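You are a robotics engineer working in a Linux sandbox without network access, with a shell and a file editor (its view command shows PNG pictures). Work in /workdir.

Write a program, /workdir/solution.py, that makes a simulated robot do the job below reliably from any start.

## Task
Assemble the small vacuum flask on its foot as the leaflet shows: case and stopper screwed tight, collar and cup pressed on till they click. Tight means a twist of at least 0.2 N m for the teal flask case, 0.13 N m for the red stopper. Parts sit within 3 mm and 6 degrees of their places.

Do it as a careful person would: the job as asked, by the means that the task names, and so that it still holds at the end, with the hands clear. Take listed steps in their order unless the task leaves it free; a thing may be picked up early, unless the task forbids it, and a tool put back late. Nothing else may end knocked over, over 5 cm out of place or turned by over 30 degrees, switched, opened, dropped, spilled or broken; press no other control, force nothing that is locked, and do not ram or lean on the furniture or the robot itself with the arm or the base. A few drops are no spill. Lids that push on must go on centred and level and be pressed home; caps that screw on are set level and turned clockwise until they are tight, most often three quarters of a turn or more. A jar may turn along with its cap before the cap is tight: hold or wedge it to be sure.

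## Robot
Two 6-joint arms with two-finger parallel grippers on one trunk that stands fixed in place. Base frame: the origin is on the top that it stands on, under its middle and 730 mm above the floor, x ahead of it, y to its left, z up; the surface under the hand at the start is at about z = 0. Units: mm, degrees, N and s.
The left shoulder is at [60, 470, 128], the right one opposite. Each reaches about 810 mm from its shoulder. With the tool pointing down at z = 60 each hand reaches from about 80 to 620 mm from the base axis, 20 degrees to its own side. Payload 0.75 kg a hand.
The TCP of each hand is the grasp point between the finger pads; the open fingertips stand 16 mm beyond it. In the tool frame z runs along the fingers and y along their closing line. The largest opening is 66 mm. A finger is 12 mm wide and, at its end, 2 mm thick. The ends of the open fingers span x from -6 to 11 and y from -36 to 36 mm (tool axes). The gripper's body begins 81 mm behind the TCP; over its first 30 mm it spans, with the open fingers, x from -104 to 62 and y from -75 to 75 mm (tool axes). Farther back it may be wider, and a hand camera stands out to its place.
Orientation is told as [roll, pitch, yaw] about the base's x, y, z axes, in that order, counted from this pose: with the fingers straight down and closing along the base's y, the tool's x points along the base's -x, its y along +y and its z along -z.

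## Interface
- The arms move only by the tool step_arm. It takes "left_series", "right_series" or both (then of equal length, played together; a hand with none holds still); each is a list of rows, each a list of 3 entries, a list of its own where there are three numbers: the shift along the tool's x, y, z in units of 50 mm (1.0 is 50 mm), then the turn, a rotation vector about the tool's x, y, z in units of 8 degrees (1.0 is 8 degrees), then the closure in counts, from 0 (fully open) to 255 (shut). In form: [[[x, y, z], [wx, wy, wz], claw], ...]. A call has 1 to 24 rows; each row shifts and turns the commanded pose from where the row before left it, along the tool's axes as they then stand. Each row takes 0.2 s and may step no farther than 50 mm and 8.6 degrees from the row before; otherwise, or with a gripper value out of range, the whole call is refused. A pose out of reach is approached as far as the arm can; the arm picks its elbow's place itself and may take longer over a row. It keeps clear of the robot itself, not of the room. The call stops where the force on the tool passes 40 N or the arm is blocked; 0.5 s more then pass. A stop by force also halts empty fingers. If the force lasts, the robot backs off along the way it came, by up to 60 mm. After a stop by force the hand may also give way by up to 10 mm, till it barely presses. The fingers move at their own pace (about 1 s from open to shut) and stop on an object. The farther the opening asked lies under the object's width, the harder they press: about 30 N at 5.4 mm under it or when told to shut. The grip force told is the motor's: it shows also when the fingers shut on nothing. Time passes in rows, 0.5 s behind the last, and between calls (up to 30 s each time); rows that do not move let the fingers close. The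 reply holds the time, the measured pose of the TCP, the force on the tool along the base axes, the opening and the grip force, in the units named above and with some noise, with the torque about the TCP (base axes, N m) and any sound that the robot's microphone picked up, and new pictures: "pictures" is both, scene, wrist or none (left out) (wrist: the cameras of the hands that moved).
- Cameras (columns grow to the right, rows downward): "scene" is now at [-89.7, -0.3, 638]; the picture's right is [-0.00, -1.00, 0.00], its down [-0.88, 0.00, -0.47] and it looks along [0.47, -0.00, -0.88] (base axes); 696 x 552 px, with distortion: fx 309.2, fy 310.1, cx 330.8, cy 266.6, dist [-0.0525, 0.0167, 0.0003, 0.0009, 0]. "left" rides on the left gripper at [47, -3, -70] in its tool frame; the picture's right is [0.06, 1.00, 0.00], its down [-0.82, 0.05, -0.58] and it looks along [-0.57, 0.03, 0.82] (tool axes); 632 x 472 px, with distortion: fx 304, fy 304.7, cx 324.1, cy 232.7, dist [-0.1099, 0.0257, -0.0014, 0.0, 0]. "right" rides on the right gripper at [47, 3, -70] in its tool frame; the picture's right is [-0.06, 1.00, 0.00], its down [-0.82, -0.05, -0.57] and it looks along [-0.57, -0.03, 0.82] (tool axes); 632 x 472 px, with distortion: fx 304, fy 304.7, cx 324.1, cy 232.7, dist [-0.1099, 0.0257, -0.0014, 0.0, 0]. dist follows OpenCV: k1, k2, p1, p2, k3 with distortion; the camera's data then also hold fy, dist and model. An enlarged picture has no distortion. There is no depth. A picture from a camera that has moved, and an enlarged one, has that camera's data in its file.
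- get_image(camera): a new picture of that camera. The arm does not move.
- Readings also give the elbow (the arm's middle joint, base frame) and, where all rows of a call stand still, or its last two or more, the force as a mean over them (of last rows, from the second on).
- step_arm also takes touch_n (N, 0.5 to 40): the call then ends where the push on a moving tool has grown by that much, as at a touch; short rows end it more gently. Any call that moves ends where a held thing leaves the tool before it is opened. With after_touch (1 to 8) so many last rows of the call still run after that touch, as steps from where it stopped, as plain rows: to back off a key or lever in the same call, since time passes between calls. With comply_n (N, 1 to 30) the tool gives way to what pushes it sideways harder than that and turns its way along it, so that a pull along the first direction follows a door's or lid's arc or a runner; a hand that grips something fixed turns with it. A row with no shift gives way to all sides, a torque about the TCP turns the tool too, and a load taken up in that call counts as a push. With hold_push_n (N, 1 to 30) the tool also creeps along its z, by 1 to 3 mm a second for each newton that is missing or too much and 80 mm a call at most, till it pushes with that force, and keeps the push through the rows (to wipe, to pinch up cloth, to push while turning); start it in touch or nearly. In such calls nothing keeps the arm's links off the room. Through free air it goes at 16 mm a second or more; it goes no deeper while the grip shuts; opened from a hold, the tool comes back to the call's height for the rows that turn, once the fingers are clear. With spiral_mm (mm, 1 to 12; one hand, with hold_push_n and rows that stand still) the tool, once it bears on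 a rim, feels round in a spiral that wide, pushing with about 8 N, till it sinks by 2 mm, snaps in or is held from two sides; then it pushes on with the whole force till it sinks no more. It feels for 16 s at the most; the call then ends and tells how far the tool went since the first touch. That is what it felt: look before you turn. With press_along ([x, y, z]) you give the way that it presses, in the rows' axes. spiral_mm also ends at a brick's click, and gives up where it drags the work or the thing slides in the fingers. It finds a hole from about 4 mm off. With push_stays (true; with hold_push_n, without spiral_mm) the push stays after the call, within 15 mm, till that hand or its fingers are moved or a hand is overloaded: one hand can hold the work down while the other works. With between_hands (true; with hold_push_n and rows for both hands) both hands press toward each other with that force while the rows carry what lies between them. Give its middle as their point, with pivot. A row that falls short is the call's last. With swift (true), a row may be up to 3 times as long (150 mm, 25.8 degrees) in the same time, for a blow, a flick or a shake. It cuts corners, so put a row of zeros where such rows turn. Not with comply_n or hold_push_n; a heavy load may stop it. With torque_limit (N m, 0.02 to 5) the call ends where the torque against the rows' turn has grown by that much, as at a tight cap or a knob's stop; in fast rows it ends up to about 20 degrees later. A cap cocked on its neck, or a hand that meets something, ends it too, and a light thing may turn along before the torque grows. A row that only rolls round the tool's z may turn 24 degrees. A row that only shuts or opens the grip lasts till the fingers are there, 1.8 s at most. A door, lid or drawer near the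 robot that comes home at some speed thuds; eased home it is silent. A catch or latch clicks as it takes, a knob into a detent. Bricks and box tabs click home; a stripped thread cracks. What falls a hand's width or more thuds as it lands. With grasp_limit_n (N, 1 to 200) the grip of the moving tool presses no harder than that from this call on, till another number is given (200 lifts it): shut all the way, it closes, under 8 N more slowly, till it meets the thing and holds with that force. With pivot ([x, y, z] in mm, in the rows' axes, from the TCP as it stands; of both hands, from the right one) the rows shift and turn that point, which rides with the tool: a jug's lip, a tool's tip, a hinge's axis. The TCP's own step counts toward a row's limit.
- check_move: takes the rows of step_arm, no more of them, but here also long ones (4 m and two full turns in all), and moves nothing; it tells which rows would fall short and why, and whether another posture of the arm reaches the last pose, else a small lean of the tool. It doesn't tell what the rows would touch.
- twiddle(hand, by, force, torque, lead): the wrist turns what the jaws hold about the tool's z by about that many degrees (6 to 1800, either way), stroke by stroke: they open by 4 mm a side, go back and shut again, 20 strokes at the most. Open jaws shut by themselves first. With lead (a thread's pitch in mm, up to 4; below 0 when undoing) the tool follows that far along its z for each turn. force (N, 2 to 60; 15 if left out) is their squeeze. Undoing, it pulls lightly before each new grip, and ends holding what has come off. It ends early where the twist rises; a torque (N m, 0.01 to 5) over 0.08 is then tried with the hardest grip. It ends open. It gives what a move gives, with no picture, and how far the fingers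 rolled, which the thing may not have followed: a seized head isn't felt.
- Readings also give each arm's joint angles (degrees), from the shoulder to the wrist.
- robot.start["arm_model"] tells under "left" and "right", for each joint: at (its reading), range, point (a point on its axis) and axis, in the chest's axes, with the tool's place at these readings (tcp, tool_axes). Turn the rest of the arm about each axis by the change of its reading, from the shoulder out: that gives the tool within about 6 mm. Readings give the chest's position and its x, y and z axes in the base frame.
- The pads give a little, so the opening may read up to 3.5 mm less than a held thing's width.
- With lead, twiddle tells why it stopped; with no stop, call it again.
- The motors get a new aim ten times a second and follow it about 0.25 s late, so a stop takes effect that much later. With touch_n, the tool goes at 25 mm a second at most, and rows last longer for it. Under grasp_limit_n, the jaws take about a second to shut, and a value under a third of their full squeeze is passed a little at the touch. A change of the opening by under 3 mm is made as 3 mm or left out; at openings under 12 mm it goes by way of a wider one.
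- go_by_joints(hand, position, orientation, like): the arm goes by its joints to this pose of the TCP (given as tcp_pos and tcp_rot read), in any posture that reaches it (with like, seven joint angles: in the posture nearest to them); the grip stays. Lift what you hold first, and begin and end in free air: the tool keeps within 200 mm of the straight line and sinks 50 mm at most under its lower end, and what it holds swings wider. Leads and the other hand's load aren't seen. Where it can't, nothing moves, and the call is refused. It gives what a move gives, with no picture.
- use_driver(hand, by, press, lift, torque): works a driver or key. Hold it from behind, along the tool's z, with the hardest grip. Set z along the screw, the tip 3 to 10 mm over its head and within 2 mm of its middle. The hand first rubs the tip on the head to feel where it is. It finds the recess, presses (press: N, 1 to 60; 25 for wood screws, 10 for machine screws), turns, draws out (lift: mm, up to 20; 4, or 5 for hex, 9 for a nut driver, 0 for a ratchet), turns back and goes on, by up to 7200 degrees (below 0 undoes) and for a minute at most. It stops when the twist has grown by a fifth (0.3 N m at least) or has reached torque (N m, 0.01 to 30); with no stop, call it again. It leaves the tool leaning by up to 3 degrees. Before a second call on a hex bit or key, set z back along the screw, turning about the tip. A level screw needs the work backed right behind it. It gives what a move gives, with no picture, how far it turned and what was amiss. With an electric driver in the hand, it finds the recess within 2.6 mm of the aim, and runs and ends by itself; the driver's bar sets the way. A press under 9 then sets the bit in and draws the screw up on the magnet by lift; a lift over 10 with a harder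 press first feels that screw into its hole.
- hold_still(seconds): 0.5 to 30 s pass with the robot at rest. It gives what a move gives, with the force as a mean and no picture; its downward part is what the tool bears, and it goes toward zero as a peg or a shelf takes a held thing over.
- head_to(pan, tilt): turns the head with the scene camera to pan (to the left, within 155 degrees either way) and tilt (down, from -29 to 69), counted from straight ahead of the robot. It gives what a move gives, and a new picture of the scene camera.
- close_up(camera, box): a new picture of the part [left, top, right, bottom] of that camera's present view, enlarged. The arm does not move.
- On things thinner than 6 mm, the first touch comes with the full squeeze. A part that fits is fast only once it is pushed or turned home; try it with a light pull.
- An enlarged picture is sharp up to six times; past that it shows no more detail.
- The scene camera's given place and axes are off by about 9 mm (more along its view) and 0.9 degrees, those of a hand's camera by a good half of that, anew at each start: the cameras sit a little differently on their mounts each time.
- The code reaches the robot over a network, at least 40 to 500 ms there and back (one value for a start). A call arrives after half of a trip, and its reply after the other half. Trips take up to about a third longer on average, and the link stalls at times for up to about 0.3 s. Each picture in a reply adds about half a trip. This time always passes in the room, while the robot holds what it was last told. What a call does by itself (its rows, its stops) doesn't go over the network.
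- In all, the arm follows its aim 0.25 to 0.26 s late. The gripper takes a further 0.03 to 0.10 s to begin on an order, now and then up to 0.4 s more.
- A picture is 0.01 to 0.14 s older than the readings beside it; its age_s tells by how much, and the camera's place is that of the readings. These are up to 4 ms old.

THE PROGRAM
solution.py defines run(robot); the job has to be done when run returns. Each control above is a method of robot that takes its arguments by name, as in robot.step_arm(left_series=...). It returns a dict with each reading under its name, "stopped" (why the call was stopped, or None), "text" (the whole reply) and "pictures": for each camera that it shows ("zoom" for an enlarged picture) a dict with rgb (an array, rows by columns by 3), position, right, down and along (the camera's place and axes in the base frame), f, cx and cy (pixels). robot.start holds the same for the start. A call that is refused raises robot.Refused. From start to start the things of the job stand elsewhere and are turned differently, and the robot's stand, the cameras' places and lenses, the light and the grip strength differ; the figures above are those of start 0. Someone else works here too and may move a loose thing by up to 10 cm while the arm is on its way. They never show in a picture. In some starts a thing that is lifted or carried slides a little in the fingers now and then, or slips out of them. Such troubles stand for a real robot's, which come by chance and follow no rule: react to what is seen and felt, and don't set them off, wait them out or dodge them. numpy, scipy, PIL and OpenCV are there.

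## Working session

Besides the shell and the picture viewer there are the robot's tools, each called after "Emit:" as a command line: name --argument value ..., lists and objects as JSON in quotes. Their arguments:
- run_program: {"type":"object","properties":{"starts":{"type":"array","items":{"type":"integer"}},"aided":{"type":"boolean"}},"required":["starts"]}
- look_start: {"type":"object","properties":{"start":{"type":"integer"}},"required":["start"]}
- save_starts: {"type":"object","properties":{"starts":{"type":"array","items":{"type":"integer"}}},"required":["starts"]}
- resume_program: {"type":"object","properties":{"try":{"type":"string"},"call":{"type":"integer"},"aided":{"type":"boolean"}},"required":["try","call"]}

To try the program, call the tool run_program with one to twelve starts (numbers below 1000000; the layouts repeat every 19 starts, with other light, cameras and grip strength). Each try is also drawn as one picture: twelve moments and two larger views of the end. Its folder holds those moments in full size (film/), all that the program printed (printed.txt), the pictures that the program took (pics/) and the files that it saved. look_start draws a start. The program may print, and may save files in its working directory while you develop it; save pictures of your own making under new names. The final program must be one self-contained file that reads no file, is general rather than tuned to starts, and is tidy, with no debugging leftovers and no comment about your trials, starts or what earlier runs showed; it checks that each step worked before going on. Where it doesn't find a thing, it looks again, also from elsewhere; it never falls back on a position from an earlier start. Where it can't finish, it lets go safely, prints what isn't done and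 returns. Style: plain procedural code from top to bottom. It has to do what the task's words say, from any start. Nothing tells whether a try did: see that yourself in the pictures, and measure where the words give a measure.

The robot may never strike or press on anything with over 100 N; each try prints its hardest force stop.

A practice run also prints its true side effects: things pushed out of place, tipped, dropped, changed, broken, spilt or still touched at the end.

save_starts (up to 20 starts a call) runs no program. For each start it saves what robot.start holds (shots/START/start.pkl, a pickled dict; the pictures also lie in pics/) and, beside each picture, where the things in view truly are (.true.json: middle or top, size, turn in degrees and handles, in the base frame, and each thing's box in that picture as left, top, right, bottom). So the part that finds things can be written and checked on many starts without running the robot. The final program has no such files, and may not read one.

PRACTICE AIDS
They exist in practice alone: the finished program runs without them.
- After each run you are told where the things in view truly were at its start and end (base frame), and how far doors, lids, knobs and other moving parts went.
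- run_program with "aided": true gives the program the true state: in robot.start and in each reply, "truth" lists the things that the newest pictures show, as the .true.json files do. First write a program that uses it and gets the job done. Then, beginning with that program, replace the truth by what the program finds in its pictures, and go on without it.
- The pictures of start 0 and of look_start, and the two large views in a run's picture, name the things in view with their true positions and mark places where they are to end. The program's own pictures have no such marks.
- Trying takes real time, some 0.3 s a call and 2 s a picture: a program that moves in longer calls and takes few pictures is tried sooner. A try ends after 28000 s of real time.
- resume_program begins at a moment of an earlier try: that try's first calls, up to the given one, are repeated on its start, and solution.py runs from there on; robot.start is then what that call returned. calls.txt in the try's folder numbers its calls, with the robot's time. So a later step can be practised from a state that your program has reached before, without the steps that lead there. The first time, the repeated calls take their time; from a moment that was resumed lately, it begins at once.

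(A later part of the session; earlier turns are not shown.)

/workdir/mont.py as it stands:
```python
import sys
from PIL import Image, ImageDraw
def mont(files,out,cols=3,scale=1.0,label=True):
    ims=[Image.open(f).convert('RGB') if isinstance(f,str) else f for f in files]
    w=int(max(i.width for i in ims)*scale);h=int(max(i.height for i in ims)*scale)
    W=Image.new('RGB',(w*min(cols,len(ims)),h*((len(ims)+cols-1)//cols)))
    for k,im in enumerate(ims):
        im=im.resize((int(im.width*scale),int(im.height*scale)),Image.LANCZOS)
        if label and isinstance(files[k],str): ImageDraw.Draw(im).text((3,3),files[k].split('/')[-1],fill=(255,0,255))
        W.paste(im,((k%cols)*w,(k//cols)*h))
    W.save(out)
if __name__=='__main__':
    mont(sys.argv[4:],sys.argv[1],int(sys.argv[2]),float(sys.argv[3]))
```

```bash
cd /workdir && cat src/50_motion.py src/60_plan.py
```

```text
# ---------------------------------------------------------------- moving

def act(job, control, **arguments):
    """Call one of the robot's controls and take in its readings."""
    reply = getattr(job.robot, control)(**arguments)
    take_readings(job, reply)
    return reply


def photograph(job, hand):
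    still = {hand + "_series": [[[0, 0, 0], [0, 0, 0], job.claw[hand]]]}
    reply = act(job, "step_arm", pictures="wrist", **still)
    return prepared(reply["pictures"][hand], hand + " camera")


def enlarged(job, camera, box):
    return job.robot.close_up(camera=camera, box=[int(edge) for edge in box])["pictures"]["zoom"]


def joint_lag(hand, joints):
    """How far the joints sag from their aim, and how far friction holds them to either side."""
    loads = joint_loads(hand, joints)
    return (loads * [0, 0.63, 0.35, 0.5, 0.5, 0],
            np.array([0.13, 0.05, 0.05, 0.2, 0.22, 0.22]) + abs(loads) * [0, 0.42, 0.33, 0, 0, 0])


def take_aim(job, hand):
    """Give the arm a known aim again, just where it stands."""
    joints = job.joints[hand] - joint_lag(hand, job.joints[hand])[0]
    tool = link_poses(hand, joints)[6]
    with warnings.catch_warnings():
        warnings.simplefilter("ignore")
        turn = Rotation.from_matrix((tool @ inv(DOWN))[:3, :3]).as_euler("xyz", degrees=True)
    act(job, "go_by_joints", hand=hand, position=tool[:3, 3].tolist(), orientation=turn.tolist(),
        like=np.insert(joints, 2, 0).tolist())
    job.aim[hand] = tool


def send_rows(job, hand, steps, **options):
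    """Send shifts and turns of the aim. False where the robot ended them early."""
    for first in range(0, len(steps), 24):
        chunk = steps[first:first + 24]
        rows = [[(step[:3] / 50).tolist(), (step[3:] / 8).tolist(), job.claw[hand]] for step in chunk]
        reply = act(job, "step_arm", **{hand + "_series": rows}, **options)
        if reply["stopped"] or "hold_push_n" in options:
            job.aim[hand] = None
            return not reply["stopped"]
        if job.aim[hand] is not None:
            for step in chunk:
                job.aim[hand] = nudged(job.aim[hand], step)
    return True


def follow(job, hand, path, pace=40, **options):
    """Lead the joints through these readings, aiming off by their sag and friction."""
    joints = job.joints[hand]
    sag, friction = joint_lag(hand, joints)
    aim = job.aim[hand]
    if aim is None:
        aim = link_poses(hand, joints - sag)[6]
    ahead = joints_for(hand, aim) - joints + sag
    pull = np.clip(ahead / friction, -1, 1)
    rest = ahead - pull * friction
    steps = []
    for target in path:
        pull = np.clip(pull + (target - joints) / 0.15, -1, 1)
        rest = rest * np.exp(-norm(target - joints) / 40)
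        joints = target
        sag, friction = joint_lag(hand, joints)
        new_aim = link_poses(hand, joints - sag + pull * friction + rest)[6]
        whole = gap(aim, new_aim)
        count = int(max(norm(whole[:3]) / max(pace, 25), norm(whole[3:]) / 8.3)) + 1
        between = [nudged(aim, whole * k / count) for k in range(count + 1)]
        steps += [gap(a, b) for a, b in zip(between, between[1:])]
        aim = new_aim
    return send_rows(job, hand, steps, **options)


def straight_path(job, hand, start, goal, pace):
    whole = gap(start, goal)
    count = int(max(norm(whole[:3]) / pace, norm(whole[3:]) / 6)) + 1
    return [reading_for(job, hand, nudged(start, whole * (k + 1) / count)) for k in range(count)]


def slide_to(job, hand, goal, pace=15, **options):
    """Move the tool in a straight line, by so many mm a row."""
    return follow(job, hand, straight_path(job, hand, where(job, hand), goal, pace), **options)


def settle(job, hand, goal, point=(0, 0, 0), within=1.5):
    """Bring the tool to a pose, till a point that rides with it is where it should be."""
    for _ in range(6):
        if not slide_to(job, hand, goal, 10):
            break
        if norm(apply(where(job, hand), point) - apply(goal, point)) < within:
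            return True
    return False


def centre(job, hand, point, target, within):
    """Bring a point of the tool over a target by the wrist alone, whose joints stick least."""
    for _ in range(12):
        joints, place = job.joints[hand], apply(where(job, hand), point)
        miss = (target - place)[:2]
        if norm(miss) < within:
            break
        wrist = np.eye(6)[3:]
        slope = np.array([apply(tool_at(job, hand, joints + turn), point) - place for turn in wrist])
        turns = slope[:, :2] @ np.linalg.solve(slope[:, :2].T @ slope[:, :2] + np.eye(2), miss)
        follow(job, hand, [joints + turns @ wrist])
    return norm(miss)


def push(job, hand):
    """How hard the tool is pushed upward."""
    return job.reply[hand + "_ft_force"][2]


def sink(job, hand, depth):
    """Move straight down from where the tool is, so that no joint turns back."""
    return slide_to(job, hand, lifted(where(job, hand), -depth), 6)


def joint_path(hand, start, goal, pace):
    """Evenly spaced joint readings from one posture to another."""
    tools = [link_poses(hand, joints)[6] for joints in np.linspace(start, goal, 7)]
    steps = [gap(a, b) for a, b in zip(tools, tools[1:])]
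    count = int(6 * max(max(norm(s[:3]) / pace, norm(s[3:]) / 7.5) for s in steps)) + 1
    return list(np.linspace(start, goal, count + 1)[1:])


def set_jaws(job, hand, opening, **options):
    job.claw[hand] = int(np.clip(255 * (1 - opening / 66), 0, 255))
    send_rows(job, hand, [np.zeros(6)] * 2, **options)


# ---------------------------------------------------------------- keeping clear

@lru_cache(maxsize=None)
def hand_points(opening):
    """Points on the gripper's faces in the tool frame, and which are on the fingers' ends."""
    sections = np.vstack([np.linspace(a, b, 3, endpoint=False) for a, b in zip(FINGER, FINGER[1:])])
    points = [(x, side * (opening / 2 + y), z) for z, x0, x1, thick in sections
              for x in (x0, (x0 + x1) / 2, x1) for y in (0, thick) for side in (-1, 1)]
    for low, high in PALM:
        grid = product(*(np.linspace(a, b, int((b - a) / 22) + 2) for a, b in zip(low, high)))
        points += [point for point in grid if ((point == low) | (point == high)).any()]
    return np.array(points), np.array(points)[:, 2] > -60


def cylinder(start, end, radius):
    axis = np.subtract(end, start)
    pose = frame(start)
    pose[:3, :3] = Rotation.align_vectors([axis], [(0, 0, 1)])[0].as_matrix()
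    return inv(pose), radius, norm(axis)


def surroundings(job, hand, touched=()):
    """What a hand has to keep clear of, as cylinders; its finger ends may meet `touched`."""
    other = where(job, HANDS[hand == "left"])
    solids = [(*cylinder(*piece), np.inf, False) for piece in TRUNK]
    solids.append((*cylinder(other[:3, 3], apply(other, (0, 0, -240)), 110), np.inf, False))
    load = np.zeros((0, 3))
    for name in PROFILE:
        if name in job.pose and job.parent[name] == hand:
            load = apply(job.pose[name], hull_points(name))
        elif name in job.pose:
            pose = where(job, name)
            solids.append((inv(pose), RADIUS[name], HEIGHT[name], np.inf, name in touched))
            if name == "foot":
                solids.append((inv(pose), 46, 15, np.inf, False))
            if name == "case":
                top = 135 if pose[2, 2] > 0.9 else 25
                solids.append((inv(pose @ frame((0, 0, 52))), 53, 80, pose[2, 3] + top, name in touched))
    into, radius, length, top, allowed = map(np.array, zip(*solids))
    return SimpleNamespace(into=into, radius=radius[:, None], length=length[:, None],
                           top=top[:, None], allowed=allowed, load=load, leaflet=job.leaflet,
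                           plate=where(job, "foot") if "foot" in job.pose else None,
                           opening=round(job.opening[hand]))


def clearance(hand, joints, room):
    """The least distance of an arm and its load from the surroundings."""
    links = link_poses(hand, joints)
    local, ends = hand_points(room.opening)
    forearm = apply(links[2], [(x, 0, 0) for x in range(0, 301, 50)])
    points = np.r_[apply(links[6], np.r_[local, room.load]), forearm]
    ends = np.r_[ends, np.ones(len(room.load), bool), np.zeros(len(forearm), bool)]
    x, y, z = (room.into[:, :3, :3] @ points.T + room.into[:, :3, 3:]).transpose(1, 0, 2)
    beside, beyond = np.sqrt(x * x + y * y) - room.radius, abs(z - room.length / 2) - room.length / 2
    away = np.maximum(np.maximum(beside, beyond), points[:, 2] - room.top)
    away[np.ix_(room.allowed, ends)] = np.inf
    away = np.minimum(away.min(0), points[:, 2] + 4 * ends)
    if room.plate is not None:
        away = np.minimum(away, (abs(apply(inv(room.plate), points)) - PLATE[0, 1]).max(1))
    if room.leaflet is not None:
        x, y, z = apply(inv(room.leaflet), points).T
        _, half, high = LEAFLET[2]
        away = np.minimum(away, np.max([0.34 * z - 0.94 * x, abs(y) - half, z - high], 0))
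    away[-len(forearm):] -= 35
    return away.min()


def awkwardness(job, hand, tool, room, least=3):
    """How unfit a pose of the tool is: near to things or joint limits. Infinite if impossible."""
    joints = joints_for(hand, tool)
    if (joints < JOINT_LOW - 5).any() or (joints > JOINT_HIGH + 5).any():
        return np.inf
    reading = reading_for(job, hand, tool)
    spare = np.minimum(reading - JOINT_LOW, JOINT_HIGH - reading)
    if spare.min() < 0:
        return np.inf
    free = clearance(hand, joints, room)
    if free < least:
        return np.inf
    return (3 * np.exp(-free / 8) + np.exp(-spare / [3, 5, 10, 10, 12, 8]).sum()
            + (abs(joints[3]) + abs(joints[5])) / 600)


def travel(job, hand, tool):
    """Bring the tool to a pose through free air, by the shortest of a few ways that is clear."""
    if job.aim[hand] is None:
        take_aim(job, hand)
    room = surroundings(job, hand)
    start, goal = job.joints[hand], reading_for(job, hand, tool)
    stations = [start, goal]
    for pose, up, back in product((where(job, hand), tool), (50, 120, 200, 280), (0, 100, 200)):
        home = (SHOULDER[hand] + [100, 0, 0] - pose[:3, 3]) * [1, 1, 0]
        joints = reading_for(job, hand, frame(home / norm(home) * back + [0, 0, up]) @ pose)
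        if (joints > JOINT_LOW).all() and (joints < JOINT_HIGH).all():
            stations.append(joints)
    places = [link_poses(hand, joints)[6][:3, 3] for joints in stations]

    def free(joints):
        return clearance(hand, joints + joint_errors(hand, joints, job.errors[hand]), room)

    at_ends = [free(start), free(goal)]

    @lru_cache(maxsize=None)
    def lack(a, b):
        worst = 0
        for joints in joint_path(hand, stations[a], stations[b], 30):
            place = link_poses(hand, joints)[6][:3, 3]
            wanted = min(30, *(at_ends[k] - 3 + 0.15 * norm(place - places[k]) for k in (0, 1)))
            worst = max(worst, wanted - free(joints))
            if worst > 15:
                break
        return worst

    vias = range(2, len(stations))
    ways = [(0, 1)] + [(0, a, 1) for a in vias] + [(0, a, b, 1) for a in vias for b in vias if a < b]
    ways.sort(key=lambda way: sum(norm(places[a] - places[b]) + 30 for a, b in zip(way, way[1:])))
    for allowed in (0, 10):
        for way in ways:
            if all(lack(a, b) <= allowed for a, b in zip(way, way[1:])):
                return follow(job, hand, [joints for a, b in zip(way, way[1:]) for joints
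                                          in joint_path(hand, stations[a], stations[b], 35)])
    return False


def park(job, hand):
    """Raise a hand in front of its own shoulder, out of the scene camera's way."""
    tool = frame((250, SHOULDER[hand][1], 280)) @ DOWN
    return norm(gap(where(job, hand), tool)) < 15 or travel(job, hand, tool)


# ---------------------------------------------------------------- choosing grasps

# Where a part may be taken, best first: the height of the pads on it, the lowest that the
# fingertips may reach, and its width there.
HOLDS = {"cushion": [(15, 12, 40)], "ring": [(6, 2, 51)], "seal": [(7, 2, 38)],
         "collar": [(19, 12.5, 49)], "stopper": [(22, 14.5, 37)], "cup": [(33, 18, 59)],
         "liner": [(105, 0, 47), (116, 0, 47), (88, 0, 47), (141, 130, 29.5)],
         "case": [(142, 0, 59), (167, 158, 45)]}
SQUEEZE = {"cushion": 4, "liner": 25, "ring": 10, "seal": 1, "case": 200, "collar": 15,
           "stopper": 15, "cup": 15}

# For each part: what it goes on, its height above that when home, and when they first meet.
SEAT = {"cushion": ("foot", 17.3, 26.6), "liner": ("cushion", 5.5, 19), "ring": ("liner", 122.5, 151),
        "seal": ("liner", 142.7, 151), "case": ("foot", 17.2, 178), "collar": ("case", 165, 176),
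        "stopper": ("collar", 8, 21), "cup": ("collar", -18, 37)}
PAD = np.array([3.3, 0, 16])


def grasps_for(part, tilts):
    """The ways to take a part, each with the tool's pose in its frame; the favourites first."""
    grasps = []
    for (rank, (height, lowest, width)), tight, tilt in product(enumerate(HOLDS[part]), (0, 1), tilts):
        drop, lean = np.cos(np.radians(tilt)), abs(np.sin(np.radians(tilt)))
        beyond = min(6 if tight else 14, (height - lowest - 5 * lean) / max(drop, 0.1))
        tool = frame((0, 0, height)) @ leaning(tilt) @ frame((0, 0, beyond) - PAD)
        dislike = abs(tilt - tilts[0]) / 60 + 0.7 * rank + 1.5 * tight
        grasps.append(SimpleNamespace(part=part, tool=tool, width=width, dislike=dislike, tilt=tilt,
                                      opening=min(66, round(width) + (10 if tight else 20))))
    return sorted(grasps, key=lambda grasp: grasp.dislike)


def spun(pose, turn):
    return pose @ frame(turn=(0, 0, turn))


def backed(tool, distance):
    return tool @ frame((0, 0, -distance))


def stand_off(part):
    """How far behind a grasp the hand stops to look."""
    return 90 if HEIGHT[part] > 100 else HEIGHT[part] - HOLDS[part][0][1] + 35


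def seat_of(job, part):
    """Where a part belongs: upright, and centred on what it goes on."""
    under, home, _ = SEAT[part]
    pose = where(job, under)
    centre = apply(pose, (0, 0, HEIGHT[under]))
    return frame((centre[0], centre[1], pose[2, 3] + home))


def best_turn(job, hand, pose, grasp, stroke, room):
    """The least awkward turn of a grasp about a part's axis, over all poses of a stroke."""
    best = np.inf, None
    for turn in range(0, 360, 10):
        tool, cost = spun(pose, turn) @ grasp, 0
        if abs(pose[2, 2]) < 0.9:
            if tool[2, 2] > -0.4:
                continue
            cost = 4 * abs(tool[2, 1])
        for other in stroke(tool):
            if cost < best[0]:
                cost += awkwardness(job, hand, other, room) / 2
        if cost < best[0]:
            best = cost, turn
    return best


def pick_stroke(part):
    return lambda tool: (tool, backed(tool, stand_off(part)), lifted(tool, 40))


def place_stroke(part):
    _, home, meets = SEAT[part]
    return lambda tool: (tool, lifted(tool, meets - home + 12), backed(tool, 45))


def plan_move(job, part):
    """The grasp, with its hand and turn, by which a part is best brought to its seat."""
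    tilts = ((-70, -50, -60, -80, -90, -100, 60, 70, 80, 90) if HEIGHT[part] > 100 else
             (10, 0, 20, 30, 40, 50, -10, -20, -30, -40))
    rooms = {hand: (surroundings(job, hand, [part]), surroundings(job, hand, [part, "foot", *job.done]))
             for hand in HANDS}
    best = np.inf, None
    for grasp, hand in product(grasps_for(part, tilts), HANDS):
        if grasp.dislike + 1.5 > best[0]:
            break
        at_part, at_seat = rooms[hand]
        at_part.opening = at_seat.opening = grasp.opening
        taking, turn = best_turn(job, hand, where(job, part), grasp.tool, pick_stroke(part), at_part)
        if taking + grasp.dislike < best[0]:
            giving, _ = best_turn(job, hand, seat_of(job, part), grasp.tool, place_stroke(part), at_seat)
            if taking + giving + grasp.dislike < best[0]:
                best = taking + giving + grasp.dislike, SimpleNamespace(**vars(grasp), hand=hand, turn=turn, cost=taking + giving + grasp.dislike)
    return best[1]
```

```bash
cd /workdir && cat src/70_look.py src/80_steps.py; cat devtools.py; cat /tmp/p2.py; cat mkstate.py; cat /tmp/v.sh; cat build.sh
```

```text
# ---------------------------------------------------------------- looking

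def find_fingers(job, hand):
    """Learn how the camera sits on a hand from where it sees the open fingers."""
    job.lens[hand] = prepared(job.robot.start["pictures"][hand], hand + " camera")
    measure(job, job.lens[hand], hand)


def aim_head(job):
    """Turn the scene camera to the table, and divide its view of the work area in four."""
    picture = act(job, "head_to", pan=0, tilt=63)["pictures"]["scene"]
    put(job, "scene camera", None, camera_pose(picture), [7, 7, 10, 1, 1, 1])
    pixels = project(picture, apply(inv(camera_pose(picture)), table_grid(40)))
    pixels = np.clip(pixels, 0, np.array(picture["rgb"].shape[1::-1]) - 1)
    low, size = pixels.min(0), np.ptp(pixels, axis=0)
    job.tiles = [np.r_[low + size * corner, low + size * np.add(corner, 0.52)]
                 for corner in product((0, 0.48), repeat=2)]


def overview(job, focus=750):
    """One sharp picture of the work area, put together from enlarged parts."""
    tiles = [enlarged(job, "scene", box) for box in job.tiles]
    spans = [(np.array([(0, 0), tile["rgb"].shape[1::-1]]) - [tile["cx"], tile["cy"]]) / tile["f"]
             for tile in tiles]
    low, high = np.min(spans, (0, 1)) * focus, np.max(spans, (0, 1)) * focus
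    width, height = (high - low).astype(int)
    rgb = np.zeros((height, width, 3), np.uint8)
    for tile in tiles:
        k = focus / tile["f"]
        shift = np.array([(k, 0, -low[0] - k * tile["cx"]), (0, k, -low[1] - k * tile["cy"])])
        cv2.warpAffine(tile["rgb"], shift, (width, height), rgb, borderMode=cv2.BORDER_TRANSPARENT)
    return prepared(dict(rgb=rgb, f=focus, cx=-low[0], cy=-low[1]), "scene camera")


def survey(job):
    """With the arms out of the way, see where the loose things are. Gives those not seen."""
    for hand in HANDS:
        park(job, hand)
    picture = overview(job)
    wanted = [name for name in COLOUR if name not in job.pose]
    for part in PARTS:
        if part in job.pose and part not in job.done:
            put_on_table(job, part, where(job, part), 3, 3)
            if not measure(job, picture, part):
                wanted.append(part)
    return search(job, picture, wanted)


def observe(job, hand, names):
    """Take a picture with a hand's camera and measure these things. Gives those it showed."""
    picture = photograph(job, hand)
    seen = []
    for name in names:
        if job.parent[name] == hand:
            found = track(job, picture, name, [3, 1, 3, 3, 8, 3], frame(PAD / 2))
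        elif name == "foot":
            found = measure(job, picture, name)
        else:
            found = track(job, picture, name, [3, 3, 0.5, 1, 1, 2], frame(middle(name, where(job, name))))
        if found:
            seen.append(name)
    return seen


def viewing(point, tilt, heading, distance):
    """The pose of a tool whose camera sees the point between the fingers from this far."""
    return frame(point) @ leaning(tilt, heading) @ frame((0.375 * distance - 47, 0, 70 - 0.927 * distance))


def views_of(job, hand, point, distance):
    """The poses from which a hand can view a point with room to spare, the easiest first."""
    room = surroundings(job, hand)
    tools = [viewing(point, tilt, heading, distance)
             for tilt in (20, -10, -35, -65) for heading in range(0, 360, 20)]
    costs = np.array([awkwardness(job, hand, tool, room, 30) for tool in tools])
    return [tools[i] for i in costs.argsort() if costs[i] < np.inf]


def calibrate(job, hand):
    """Learn an arm's errors by viewing the plate from postures that differ much."""
    visited = []

    def novelty(tool):
        joints = joints_for(hand, tool)
        return min([norm((joints - other) * [3, 3, 3, 1, 1, 0.5]) for other in visited], default=0)

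    for distance in (330, 200, 200, 200, 200, 200):
        views = views_of(job, hand, middle("foot", where(job, "foot")), distance)
        if views and travel(job, hand, max(views, key=novelty)):
            observe(job, hand, ["foot"])
            visited.append(job.joints[hand])
    park(job, hand)


def showing(job, hand, tool, name):
    """How much of a thing's upper end the hand's camera would see from a pose of the tool."""
    viewer = hand + " camera"
    trial = copy(job)
    trial.joints = {**job.joints, hand: reading_for(job, hand, tool)}
    points, _ = visible_edges(trial, viewer, name)
    points = points[points[:, 2] > HEIGHT[name] - 25]
    pose = inv(where(trial, viewer)) @ where(trial, name)
    return in_picture(job.lens[hand], pose, points, 15).sum()


def peek(job, hand, tool, name):
    """Go to a pose near this one from which the camera sees a thing past the hand's load."""
    room = surroundings(job, hand)
    best = 0, None
    for shift in product(range(-90, 91, 30), range(-90, 91, 30), (15, 40, 70)):
        view = frame(shift) @ tool
        worth = np.exp(-norm(shift) / 150)
        if worth * 250 > best[0] and awkwardness(job, hand, view, room, 8) < np.inf:
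            worth *= showing(job, hand, view, name)
            if worth > best[0]:
                best = worth, view
    return best[1] is not None and travel(job, hand, best[1])


# ---------------------------------------------------------------- taking and placing

def pick(job, grasp):
    """Take a part from where it rests and lift it."""
    hand, part = grasp.hand, grasp.part

    def tool():
        return spun(where(job, part), grasp.turn) @ grasp.tool

    set_jaws(job, hand, grasp.opening)
    if not travel(job, hand, backed(tool(), stand_off(part))):
        return False
    loosen(job, part, [2, 2, 0, 0, 0, 1], frame(middle(part, where(job, part))))
    if not observe(job, hand, [part]):
        return False
    settle(job, hand, backed(tool(), stand_off(part) - 22))
    if not observe(job, hand, [part]):
        return False
    slide_to(job, hand, lifted(tool(), 1.5), 10)
    settle(job, hand, tool(), within=1.2)
    set_jaws(job, hand, SEALGAP if part == "seal" else 0, grasp_limit_n=SQUEEZE[part])
    held = inv(where(job, hand)) @ where(job, part)
    held[1, 3] -= apply(held, (0, 0, grasp.tool[2, 3]))[1]
    put(job, part, hand, held, [0.5, 0.5, 0.4, 1, 1, 1.5], frame(PAD / 2))
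    observe(job, hand, [part])
    slide_to(job, hand, lifted(where(job, hand), 40), 10)
    return observe(job, hand, [part])


def lower(job, hand, part, height, within):
    """Lower a held part over its seat to this height above it, or till it bears on something."""
    free, seat = min(push(job, hand), 2), seat_of(job, part)[:3, 3]
    for _ in range(40):
        left = where(job, part)[2, 3] - seat[2] - height
        if left < 0.7 or push(job, hand) > free + 5:
            break
        centre(job, hand, job.pose[part][:3, 3], seat, within)
        left = where(job, part)[2, 3] - seat[2] - height
        sink(job, hand, min(left, np.clip(left / 4, 3, 12)))
    return where(job, part)[2, 3] - seat[2]


def place(job, grasp):
    hand, part = grasp.hand, grasp.part
    under, home, meets = SEAT[part]
    room = surroundings(job, hand, ["foot", *job.done])
    room.load, room.opening = room.load[:0], grasp.opening
    _, turn = best_turn(job, hand, seat_of(job, part), inv(job.pose[part]), place_stroke(part), room)
    if turn is None:
        return False

    def tool(height=0):
        return lifted(spun(seat_of(job, part), turn) @ inv(job.pose[part]), height)

    above = meets - home
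    stack = ["foot", *job.done[-2:]]
    peek(job, hand, tool(above + 5), (["foot"] + job.done)[-1] if part == "case" else under)
    observe(job, hand, [part, *stack])
    tip = job.pose[part][:3, 3]
    travel(job, hand, tool(above + 20))
    settle(job, hand, tool(above + 13), tip, 2.5)
    lower(job, hand, part, above + 5, 1.2)
    observe(job, hand, [part, *stack])
    lower(job, hand, part, above + 1.5, 0.8)
    centre(job, hand, job.pose[part][:3, 3], seat_of(job, part)[:3, 3], 0.5 if HEIGHT[part] < 100 else 1)
    left = lower(job, hand, part, 0.5, 1.2)
    say('down',left,(where(job,part)-seat_of(job,part))[:3,3],angle(where(job,part)[:3,2],(0,0,1)))
    observe(job, hand, [part, "foot"])
    put(job, part, None, where(job, part), [1, 1, 1, 1.5, 1.5, 0.1])
    set_jaws(job, hand, grasp.opening)
    slide_to(job, hand, backed(where(job, hand), 45), 10)
    return part in observe(job, hand, ["foot", part])



# ======== development only
import pickle,time as _time
np.set_printoptions(precision=2,suppress=True,linewidth=200)
TRUE={'cushion':'black liner cushion','liner':'silvered glass liner','ring':'orange shoulder ring','seal':'white mouth seal','case':'teal flask case','collar':'cream pouring collar','stopper':'red stopper','cup':'cream cup','foot':'flask foot'}
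def say(*a):
    with open('dev.txt','a') as f: print(*a,file=f)
def truth_of(reply,name):
    t=reply.get('truth') or []
    if isinstance(t,dict): t=t.get('things',t)
    for x in t:
        if x['name']==TRUE.get(name,name): return x
def overlay(job,picture,name,fit,tag):
    im=cv2.resize(picture['rgb'],None,fx=2,fy=2,interpolation=cv2.INTER_CUBIC)
    poses={o:where(job,o) for o in (*HANDS,*job.pose)}
    for pose,col in((poses[name],(255,0,255)),(fit.pose,(0,255,0))):
        poses[name]=pose;P,T=visible_edges(job,picture['viewer'],name,poses)
        for u in project(picture,apply(inv(poses[picture['viewer']])@pose,P)):
            if abs(u).max()<5000: cv2.circle(im,(int(round(u[0]*2+.5)),int(round(u[1]*2+.5))),1,col,-1)
    if not picture['viewer'].startswith('scene'): im=np.ascontiguousarray(im[::-1,::-1])
    cv2.putText(im,tag,(10,30),0,.9,(255,255,0),2);return im
def state_of(job):
    d={k:v for k,v in vars(job).items() if k not in('robot','reply')}
    d['lens']={h:{k:v for k,v in p.items() if k not in('rgb','smooth','ridges')} for h,p in d.get('lens',{}).items()};return d
_measure=measure;_match=match;LOUD=[0];COUNT=[0];CALLS=[0]
def match(job,picture,name):
    fit=_match(job,picture,name)
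    if not LOUD[0] or picture['viewer'].startswith('scene') and picture['f']==750: return fit
    COUNT[0]+=1
    tag=f"{COUNT[0]:03d}@{CALLS[0]} {picture['viewer'][:5]} {name} share {fit.share:.2f} n {fit.count} surprise {fit.surprise:.1f}"
    t=truth_of(job.reply,name);tr=''
    if t and name in HEIGHT: tr=f"est-true {middle(name,fit.pose)-t['centre']} tilt {angle(fit.pose[:3,2],(0,0,1)):.1f}/{t['tilt']}"
    if fit.count==0: return fit
    say('   ',tag,'step',fit.step,'sd',np.sqrt(fit.before.diagonal()[:3]),tr)
    if SAVE:
        cv2.imwrite(f'm{COUNT[0]:03d}_{name}.jpg',overlay(job,picture,name,fit,tag)[...,::-1],[cv2.IMWRITE_JPEG_QUALITY,80])
        pickle.dump((name,{k:v for k,v in picture.items() if k not in('smooth','ridges')},state_of(job),fit.pose,job.reply.get('truth')),open(f'm{COUNT[0]:03d}_{name}.pkl','wb'))
    return fit
SAVE=True
def measure(job,picture,name):
    LOUD[0]=1;r=_measure(job,picture,name);LOUD[0]=0;return r
def held_at(job,h):
    for n in PARTS:
        if job.parent.get(n)==h and 'foot' in job.pose and norm(where(job,n)[:2,3]-where(job,'foot')[:2,3])<15 and SEAT[n][0] in job.pose:
            return f"seat+{(where(job,n)-seat_of(job,n))[:3,3].round(1)} {angle(where(job,n)[:3,2],(0,0,1)):.1f}deg"
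    return where(job,h)[:3,3].round(1)
_act=act;_enl=enlarged
def enlarged(job,camera,box):
    CALLS[0]+=1;return _enl(job,camera,box)
def act(job,control,**k):
    try: r=_act(job,control,**k)
    except job.robot.Refused as e:
        say('REFUSED',control,e);raise
    CALLS[0]+=1
    if 'pictures' not in k or r['stopped']:
        h=k.get('hand') or ('left' if 'left_series' in k else 'right')
        opts={a:(len(b) if a.endswith('series') else b) for a,b in k.items() if a not in('position','orientation','like','hand')}
        extra=[l for l in r['text'].split('\n') if not l.startswith(('left_','right_','time_s','chest','head pan','left joints allow','right joints allow')) and l.strip()]
        say(f"  #{CALLS[0]} {r['time_s']:.1f}s {control} {h[0]} {opts} at {held_at(job,h)} F {r[h+'_ft_force']} open {r[h+'_opening']} grip {r[h+'_grip_force']}",r['stopped'] or '',' | '.join(extra)[:400])
    return r
def _traced(name):
    f=globals()[name]
    def g(job,*a,**k):
        say(f'> {name}',*[x for x in a if isinstance(x,(str,int,float,list))]);t=_time.process_time()
        r=f(job,*a,**k)
        say(f'< {name}',{k:v for k,v in vars(r).items() if k!='tool'} if isinstance(r,SimpleNamespace) else r,f'cpu {_time.process_time()-t:.1f}')
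        if name in SNAP: pickle.dump(state_of(job),open(f'state{CALLS[0]:03d}.pkl','wb'))
        return r
    globals()[name]=g
SNAP=('survey','calibrate','pick','place','tighten','press_home','mount')
for _n in('survey','calibrate','plan_move','pick','place','tighten','press_home','mount','lower','check_seat','relay','insert'):
    if _n in globals(): _traced(_n)
def resumed(robot):
    import base64,zlib
    job=SimpleNamespace(**pickle.loads(zlib.decompress(base64.b64decode(STATE))),robot=robot,reply=robot.start);CALLS[0]=STATE_CALL
    return job
def run(robot):
    global SEALGAP
    job=new_job(robot)
    for hand in HANDS: find_fingers(job,hand)
    aim_head(job)
    survey(job)
    SEALGAP=0 if where(job,'foot')[1,3]>0 else 36.3
    for hand in HANDS:
        calibrate(job,hand)
    for part in PARTS[:5]:
        for attempt in range(3):
            survey(job)
            grasp=plan_move(job,part)
            if pick(job,grasp): break
            if job.parent[part]: return
        if not place(job,grasp): break
        job.done.append(part)
    survey(job)
    act(job,'head_to',pan=0,tilt=63)
import sys,pickle,base64,zlib,numpy as np
d=pickle.load(open(sys.argv[1],'rb'))
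if isinstance(d,tuple): d=d[2]
if not d.get('lens'): d['lens']={h:dict(f=304,fy=304.7,cx=324,cy=233,dist=[-.11,.026,0,0,0],size=np.array([632,472])) for h in('left','right')}
open('/tmp/state.py','w').write(f"STATE={base64.b64encode(zlib.compress(pickle.dumps(d)))!r}\nSTATE_CALL={sys.argv[2]}\n")
#!/bin/sh
# v.sh run from-pattern [n]
awk -v p="$2" 'index($0,p){f=1} f' /workdir/runs/$1/dev.txt | head -${3:-80} | sed "s/step_arm //; s/'\(left\|right\)_series': //; s/ step \[[^]]*\] sd \[[^]]*\]//; s/  */ /g" | cut -c1-${4:-190}
#!/bin/sh
# usage: build.sh [extra files...]
cd /workdir; cat src/[0-9]*.py > core.py; cat core.py "$@" > solution.py; python3 -m py_compile solution.py
```

View /workdir/start0/pics/000_scene.png

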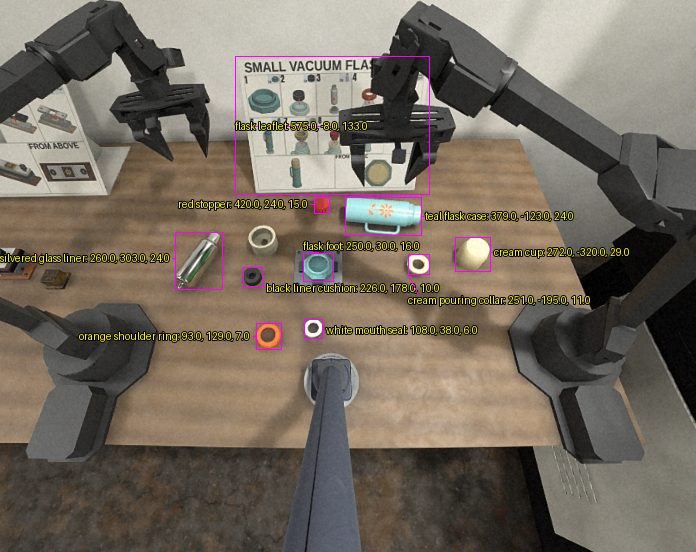

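```bash
cd /workdir && ls -t dev | head -30; ls -t /tmp/*.png /tmp/*.jpg | head -20; ls runs; ls runs/019_start5 | head -100 | tr '\n' ' '; cat start0/pics/000_scene.true.json 2>/dev/null | head -c 3000; ls shots | tr '\n' ' '
```

```text
vis0.py
kin.py
base0.py
/tmp/a.png
/tmp/b.png
/tmp/m3.png
/tmp/m2.png
/tmp/m1.png
/tmp/m0.png
002_start0
003_start0
004_start0
005_start15
005_start3
006_start0
006_start16
007_start0
008_start7
009_start7
010_start19
010_start20
010_start21
010_start22
010_start23
010_start24
010_start25
010_start26
010_start27
010_start28
011_start29
011_start30
011_start31
011_start32
011_start33
011_start34
011_start35
011_start36
011_start37
012_start0
012_start5
013_start0
013_start5
014_start0
014_start5
015_start0
016_start0
016_start5
017_start5
018_start0
018_start5
019_start0
019_start5
020_start5
calls.txt dev.txt film film.png m001_left.jpg m001_left.pkl m002_right.jpg m002_right.pkl m003_foot.jpg m003_foot.pkl m004_foot.jpg m004_foot.pkl m005_foot.jpg m005_foot.pkl m006_foot.jpg m006_foot.pkl m007_foot.jpg m007_foot.pkl m008_foot.jpg m008_foot.pkl m009_foot.jpg m009_foot.pkl m010_foot.jpg m010_foot.pkl m011_foot.jpg m011_foot.pkl m012_foot.jpg m012_foot.pkl m013_foot.jpg m013_foot.pkl m014_foot.jpg m014_foot.pkl m015_cushion.jpg m015_cushion.pkl m016_cushion.jpg m016_cushion.pkl m017_cushion.jpg m017_cushion.pkl m018_cushion.jpg m018_cushion.pkl m019_cushion.jpg m019_cushion.pkl m020_foot.jpg m020_foot.pkl m021_cushion.jpg m021_cushion.pkl m022_foot.jpg m022_foot.pkl m023_cushion.jpg m023_cushion.pkl m024_foot.jpg m024_foot.pkl m025_foot.jpg m025_foot.pkl m026_cushion.jpg m026_cushion.pkl m027_liner.jpg m027_liner.pkl m028_liner.jpg m028_liner.pkl m029_liner.jpg m029_liner.pkl m030_liner.jpg m030_liner.pkl m031_liner.jpg m031_liner.pkl m032_foot.jpg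 m032_foot.pkl m033_cushion.jpg m033_cushion.pkl m034_liner.jpg m034_liner.pkl m035_foot.jpg m035_foot.pkl m036_cushion.jpg m036_cushion.pkl m037_liner.jpg m037_liner.pkl m038_foot.jpg m038_foot.pkl m039_foot.jpg m039_foot.pkl m040_liner.jpg m040_liner.pkl m041_ring.jpg m041_ring.pkl m042_ring.jpg m042_ring.pkl m043_ring.jpg m043_ring.pkl m044_ring.jpg m044_ring.pkl m045_ring.jpg m045_ring.pkl m048_liner.jpg m048_liner.pkl m049_ring.jpg m049_ring.pkl m052_liner.jpg m052_liner.pkl 0 1 10 11 12 13 14 15 16 17 18 2 3 4 5 6 7 8 9 ls: cannot access '/tmp/*.jpg': No such file or directory
```

```bash
cd /workdir && ls runs/002_start0 runs/002_start0/pics | tr '\n' ' '; ls pics | head; cat /tmp/rect.py | head -40; cat /tmp/rp.py
```

```text
runs/002_start0: calls.txt film film.png pics printed.txt solution.py  runs/002_start0/pics: 000_left.json 000_left.png 000_right.json 000_right.png 000_scene.json 000_scene.png 003_scene.json 003_scene.png import sys; sys.path.insert(0,'/tmp')
from rp import *
def rect(name,pic,job,z0,z1,k=10,pose=None,R=32,draw=True):
    P=where(job,name) if pose is None else pose
    C=where(job,pic['viewer']);eye=(inv(P)@C)[:3,3];far=np.hypot(*eye[:2]);fa=np.arctan2(eye[1],eye[0])
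    z,r=np.mgrid[z1:z0:-1/k,-R:R:1/k];t=fa+np.arccos(r/far)
    pts=np.stack([r*np.cos(t),r*np.sin(t),z],-1)
    px=project(pic,apply(inv(C)@P,pts)).astype(np.float32);im=cv2.remap(pic['rgb'],px,None,cv2.INTER_CUBIC)
    for zz in range(int(z0)//5*5,int(z1)+1,5):
        y=int((z1-zz)*k);cv2.line(im,(0,y),(15,y),(255,255,0));cv2.putText(im,str(zz),(17,y+4),0,.4,(255,255,0))
    for rr in range(-R//5*5+5,R,5): x=int((rr+R)*k);cv2.line(im,(x,0),(x,12),(255,255,0));cv2.putText(im,str(abs(rr)),(x-6,24),0,.4,(255,255,0))
    if draw:
      S=np.array(PROFILE[name],float)
      for a,b in zip(S,np.roll(S,-1,0)):
        for u in np.linspace(0,1,int(norm(b-a)*1.2)+2):
            r_,z_=a+u*(b-a)
            for s in(-1,1): cv2.circle(im,(int((s*r_+R)*k),int((z1-z_)*k)),1,(255,0,255),-1)
    return Image.fromarray(im)
if __name__=='__main__':
    V=pickle.load(open(sys.argv[1],'rb'));ims=[]
    for i,(name,zoom,pic,st) in enumerate(V):
        job=SimpleNamespace(**st);zoom=prepared(zoom,zoom['viewer'])
        ims.append(rect(name,zoom,job,*((-8,42) if i%2==0 else (108,158))))
    mont(ims,'/tmp/a.png',2,1)
import sys,glob,pickle; sys.path.insert(0,'/workdir')
import core
from core import *
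from mont import mont
from PIL import Image
np.set_printoptions(precision=2,suppress=True,linewidth=200)
exec(open('/workdir/devtools.py').read().split('_match=match')[0])
def loadm(f):
    name,pic,state,pose,truth=pickle.load(open(f,'rb'))
    job=SimpleNamespace(**state,robot=None,reply={'truth':truth})
    return name,prepared(pic,pic['viewer']),job,pose
def crop(job,pic,name,fit,tag='',size=440):
    im=overlay(job,pic,name,fit,'');c=project(pic,apply(inv(where(job,pic['viewer']))@fit.pose,(0,0,HEIGHT.get(name,0)/2)))*2
    if not pic['viewer'].startswith('scene'): c=np.array(im.shape[1::-1])-c
    im=Image.fromarray(im).crop(tuple(np.r_[c-size/2,c+size/2].astype(int)))
    from PIL import ImageDraw;ImageDraw.Draw(im).text((3,3),tag,fill=(255,255,0));return im
```

```bash
cd /workdir && python3 - <<'E'
import glob
from PIL import Image
for f in sorted(glob.glob('runs/00[3-9]*/pics/*.png')+glob.glob('runs/00[2-9]*/*.png')):
    if 'film' in f: continue
    print(f,Image.open(f).size,end='; ')
E
```

```text
runs/003_start0/pics/000_left.png (632, 472); runs/003_start0/pics/000_right.png (632, 472); runs/003_start0/pics/000_scene.png (696, 552); runs/003_start0/pics/003_scene.png (696, 552); runs/003_start0/pics/004_zoom.png (696, 549); runs/003_start0/pics/005_zoom.png (696, 549); runs/003_start0/pics/006_zoom.png (696, 549); runs/003_start0/pics/007_zoom.png (696, 549); runs/003_start0/pics/008_zoom.png (696, 549); runs/003_start0/pics/009_scene.png (696, 552); runs/003_start0/pics/010_zoom.png (696, 549); runs/004_start0/pics/000_left.png (632, 472); runs/004_start0/pics/000_right.png (632, 472); runs/004_start0/pics/000_scene.png (696, 552); runs/004_start0/pics/038_zoom.png (632, 472); runs/004_start0/pics/041_zoom.png (632, 472); runs/004_start0/pics/047_zoom.png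 (632, 472); runs/004_start0/pics/050_zoom.png (632, 472); runs/004_start0/pics/052_zoom.png (632, 472); runs/004_start0/pics/055_zoom.png (632, 472); runs/004_start0/pics/057_zoom.png (632, 472); runs/004_start0/pics/059_zoom.png (632, 472); runs/004_start0/pics/063_zoom.png (632, 472); runs/004_start0/pics/066_zoom.png (632, 472); runs/004_start0/pics/069_zoom.png (632, 472); runs/004_start0/pics/072_zoom.png (632, 472); runs/004_start0/pics/074_zoom.png (632, 472); runs/004_start0/pics/077_zoom.png (632, 472); runs/004_start0/pics/079_zoom.png (632, 472); runs/005_start15/pics/000_left.png (632, 472); runs/005_start15/pics/000_right.png (632, 472); runs/005_start15/pics/000_scene.png (696, 552); runs/005_start15/pics/006_zoom.png (632, 472); runs/005_start15/pics/008_zoom.png (632, 472); runs/005_start15/pics/010_zoom.png (632, 472); runs/005_start15/pics/014_zoom.png (632, 472); runs/005_start15/pics/016_zoom.png (632, 472); runs/005_start15/pics/018_zoom.png (632, 472); runs/005_start15/pics/022_zoom.png (632, 472); runs/005_start15/pics/024_zoom.png (632, 472); runs/005_start15/pics/028_zoom.png (632, 472); runs/005_start15/pics/030_zoom.png (632, 472); runs/005_start15/pics/032_zoom.png (632, 472); runs/005_start15/pics/041_zoom.png (632, 472); runs/005_start15/pics/043_zoom.png (632, 472); runs/005_start15/pics/046_zoom.png (632, 472); runs/005_start15/pics/049_zoom.png (632, 472); runs/005_start15/pics/051_zoom.png (632, 472); runs/005_start15/pics/054_zoom.png (632, 472); runs/005_start15/pics/057_zoom.png (632, 472); runs/005_start15/pics/059_zoom.png (632, 472); runs/005_start15/pics/062_zoom.png (632, 472); runs/005_start15/pics/065_zoom.png (632, 472); runs/005_start15/pics/068_zoom.png (632, 472); runs/005_start15/pics/070_zoom.png (632, 472); runs/005_start3/pics/000_left.png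 (632, 472); runs/005_start3/pics/000_right.png (632, 472); runs/005_start3/pics/000_scene.png (696, 552); runs/005_start3/pics/010_zoom.png (632, 472); runs/005_start3/pics/012_zoom.png (632, 472); runs/005_start3/pics/014_zoom.png (632, 472); runs/005_start3/pics/018_zoom.png (632, 472); runs/005_start3/pics/020_zoom.png (632, 472); runs/005_start3/pics/023_zoom.png (632, 472); runs/005_start3/pics/026_zoom.png (632, 472); runs/005_start3/pics/029_zoom.png (632, 472); runs/005_start3/pics/031_zoom.png (632, 472); runs/005_start3/pics/035_zoom.png (632, 472); runs/005_start3/pics/037_zoom.png (632, 472); runs/005_start3/pics/039_zoom.png (632, 472); runs/005_start3/pics/044_zoom.png (632, 472); runs/005_start3/pics/047_zoom.png (632, 472); runs/005_start3/pics/050_zoom.png (632, 472); runs/005_start3/pics/053_zoom.png (632, 472); runs/005_start3/pics/055_zoom.png (632, 472); runs/005_start3/pics/059_zoom.png (632, 472); runs/005_start3/pics/061_zoom.png (632, 472); runs/005_start3/pics/065_zoom.png (632, 472); runs/005_start3/pics/067_zoom.png (632, 472); runs/005_start3/pics/069_zoom.png (632, 472); runs/006_start0/pics/000_left.png (632, 472); runs/006_start0/pics/000_right.png (632, 472); runs/006_start0/pics/000_scene.png (696, 552); runs/006_start0/pics/007_zoom.png (632, 472); runs/006_start0/pics/012_zoom.png (632, 472); runs/006_start0/pics/017_zoom.png (632, 472); runs/006_start0/pics/021_zoom.png (632, 472); runs/006_start0/pics/026_zoom.png (632, 472); runs/006_start0/pics/031_zoom.png (632, 472); runs/006_start0/pics/036_zoom.png (632, 472); runs/006_start0/pics/040_zoom.png (632, 472); runs/006_start0/pics/045_zoom.png (632, 472); runs/006_start0/pics/050_zoom.png (632, 472); runs/006_start0/pics/055_zoom.png (632, 472); runs/006_start0/pics/059_zoom.png (632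, 472); runs/006_start0/pics/064_zoom.png (632, 472); runs/006_start0/pics/069_zoom.png (632, 472); runs/006_start0/pics/074_zoom.png (632, 472); runs/006_start0/pics/078_zoom.png (632, 472); runs/006_start0/pics/083_zoom.png (632, 472); runs/006_start0/pics/088_zoom.png (632, 472); runs/006_start0/pics/093_zoom.png (632, 472); runs/006_start0/pics/097_zoom.png (632, 472); runs/006_start0/pics/102_zoom.png (632, 472); runs/006_start0/pics/107_zoom.png (632, 472); runs/006_start0/pics/112_zoom.png (632, 472); runs/006_start0/pics/116_zoom.png (632, 472); runs/006_start0/pics/120_zoom.png (632, 472); runs/006_start0/pics/123_zoom.png (632, 472); runs/006_start0/pics/128_zoom.png (632, 472); runs/006_start0/pics/132_zoom.png (632, 472); runs/006_start0/pics/135_zoom.png (632, 472); runs/006_start0/pics/139_zoom.png (632, 472); runs/006_start0/pics/142_zoom.png (632, 472); runs/006_start0/pics/146_zoom.png (632, 472); runs/006_start0/pics/149_zoom.png (632, 472); runs/006_start0/pics/153_zoom.png (632, 472); runs/006_start0/pics/156_zoom.png (632, 472); runs/006_start0/pics/161_zoom.png (632, 472); runs/006_start0/pics/165_zoom.png (632, 472); runs/006_start0/pics/169_zoom.png (632, 472); runs/006_start0/pics/172_zoom.png (632, 472); runs/006_start16/pics/000_left.png (632, 472); runs/006_start16/pics/000_right.png (632, 472); runs/006_start16/pics/000_scene.png (696, 552); runs/006_start16/pics/007_zoom.png (632, 472); runs/006_start16/pics/012_zoom.png (632, 472); runs/006_start16/pics/017_zoom.png (632, 472); runs/006_start16/pics/021_zoom.png (632, 472); runs/006_start16/pics/026_zoom.png (632, 472); runs/006_start16/pics/031_zoom.png (632, 472); runs/006_start16/pics/036_zoom.png (632, 472); runs/006_start16/pics/040_zoom.png (632, 472); runs/006_start16/pics/045_zoom.png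 (632, 472); runs/006_start16/pics/050_zoom.png (632, 472); runs/006_start16/pics/055_zoom.png (632, 472); runs/006_start16/pics/059_zoom.png (632, 472); runs/006_start16/pics/064_zoom.png (632, 472); runs/006_start16/pics/069_zoom.png (632, 472); runs/006_start16/pics/074_zoom.png (632, 472); runs/006_start16/pics/078_zoom.png (632, 472); runs/006_start16/pics/083_zoom.png (632, 472); runs/006_start16/pics/088_zoom.png (632, 472); runs/006_start16/pics/093_zoom.png (632, 472); runs/006_start16/pics/097_zoom.png (632, 472); runs/006_start16/pics/102_zoom.png (632, 472); runs/006_start16/pics/107_zoom.png (632, 472); runs/006_start16/pics/112_zoom.png (632, 472); runs/006_start16/pics/116_zoom.png (632, 472); runs/006_start16/pics/120_zoom.png (632, 472); runs/006_start16/pics/123_zoom.png (632, 472); runs/006_start16/pics/127_zoom.png (632, 472); runs/006_start16/pics/130_zoom.png (632, 472); runs/006_start16/pics/134_zoom.png (632, 472); runs/006_start16/pics/138_zoom.png (632, 472); runs/006_start16/pics/141_zoom.png (632, 472); runs/006_start16/pics/145_zoom.png (632, 472); runs/006_start16/pics/148_zoom.png (632, 472); runs/006_start16/pics/152_zoom.png (632, 472); runs/006_start16/pics/155_zoom.png (632, 472); runs/006_start16/pics/158_zoom.png (632, 472); runs/006_start16/pics/163_zoom.png (632, 472); runs/006_start16/pics/167_zoom.png (632, 472); runs/006_start16/pics/171_zoom.png (632, 472); runs/007_start0/pics/000_left.png (632, 472); runs/007_start0/pics/000_right.png (632, 472); runs/007_start0/pics/000_scene.png (696, 552); runs/007_start0/pics/006_zoom.png (632, 472); runs/007_start0/pics/008_zoom.png (632, 472); runs/007_start0/pics/010_zoom.png (632, 472); runs/007_start0/pics/013_zoom.png (632, 472); runs/007_start0/pics/015_zoom.png (632, 472); runs/007_start0/pics/018_zoom.png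 (632, 472); runs/007_start0/pics/021_zoom.png (632, 472); runs/007_start0/pics/023_zoom.png (632, 472); runs/007_start0/pics/025_zoom.png (632, 472); runs/007_start0/pics/028_zoom.png (632, 472); runs/007_start0/pics/032_zoom.png (632, 472); runs/007_start0/pics/034_zoom.png (632, 472); runs/008_start7/pics/000_left.png (632, 472); runs/008_start7/pics/000_right.png (632, 472); runs/008_start7/pics/000_scene.png (696, 552); runs/008_start7/pics/028_right.png (632, 472); runs/009_start7/pics/000_left.png (632, 472); runs/009_start7/pics/000_right.png (632, 472); runs/009_start7/pics/000_scene.png (696, 552); 
```

```bash
cd /workdir && python3 mont.py /tmp/a.png 2 1 runs/003_start0/pics/004_zoom.png runs/003_start0/pics/005_zoom.png runs/003_start0/pics/006_zoom.png runs/003_start0/pics/007_zoom.png
```

```text
(no output)
```

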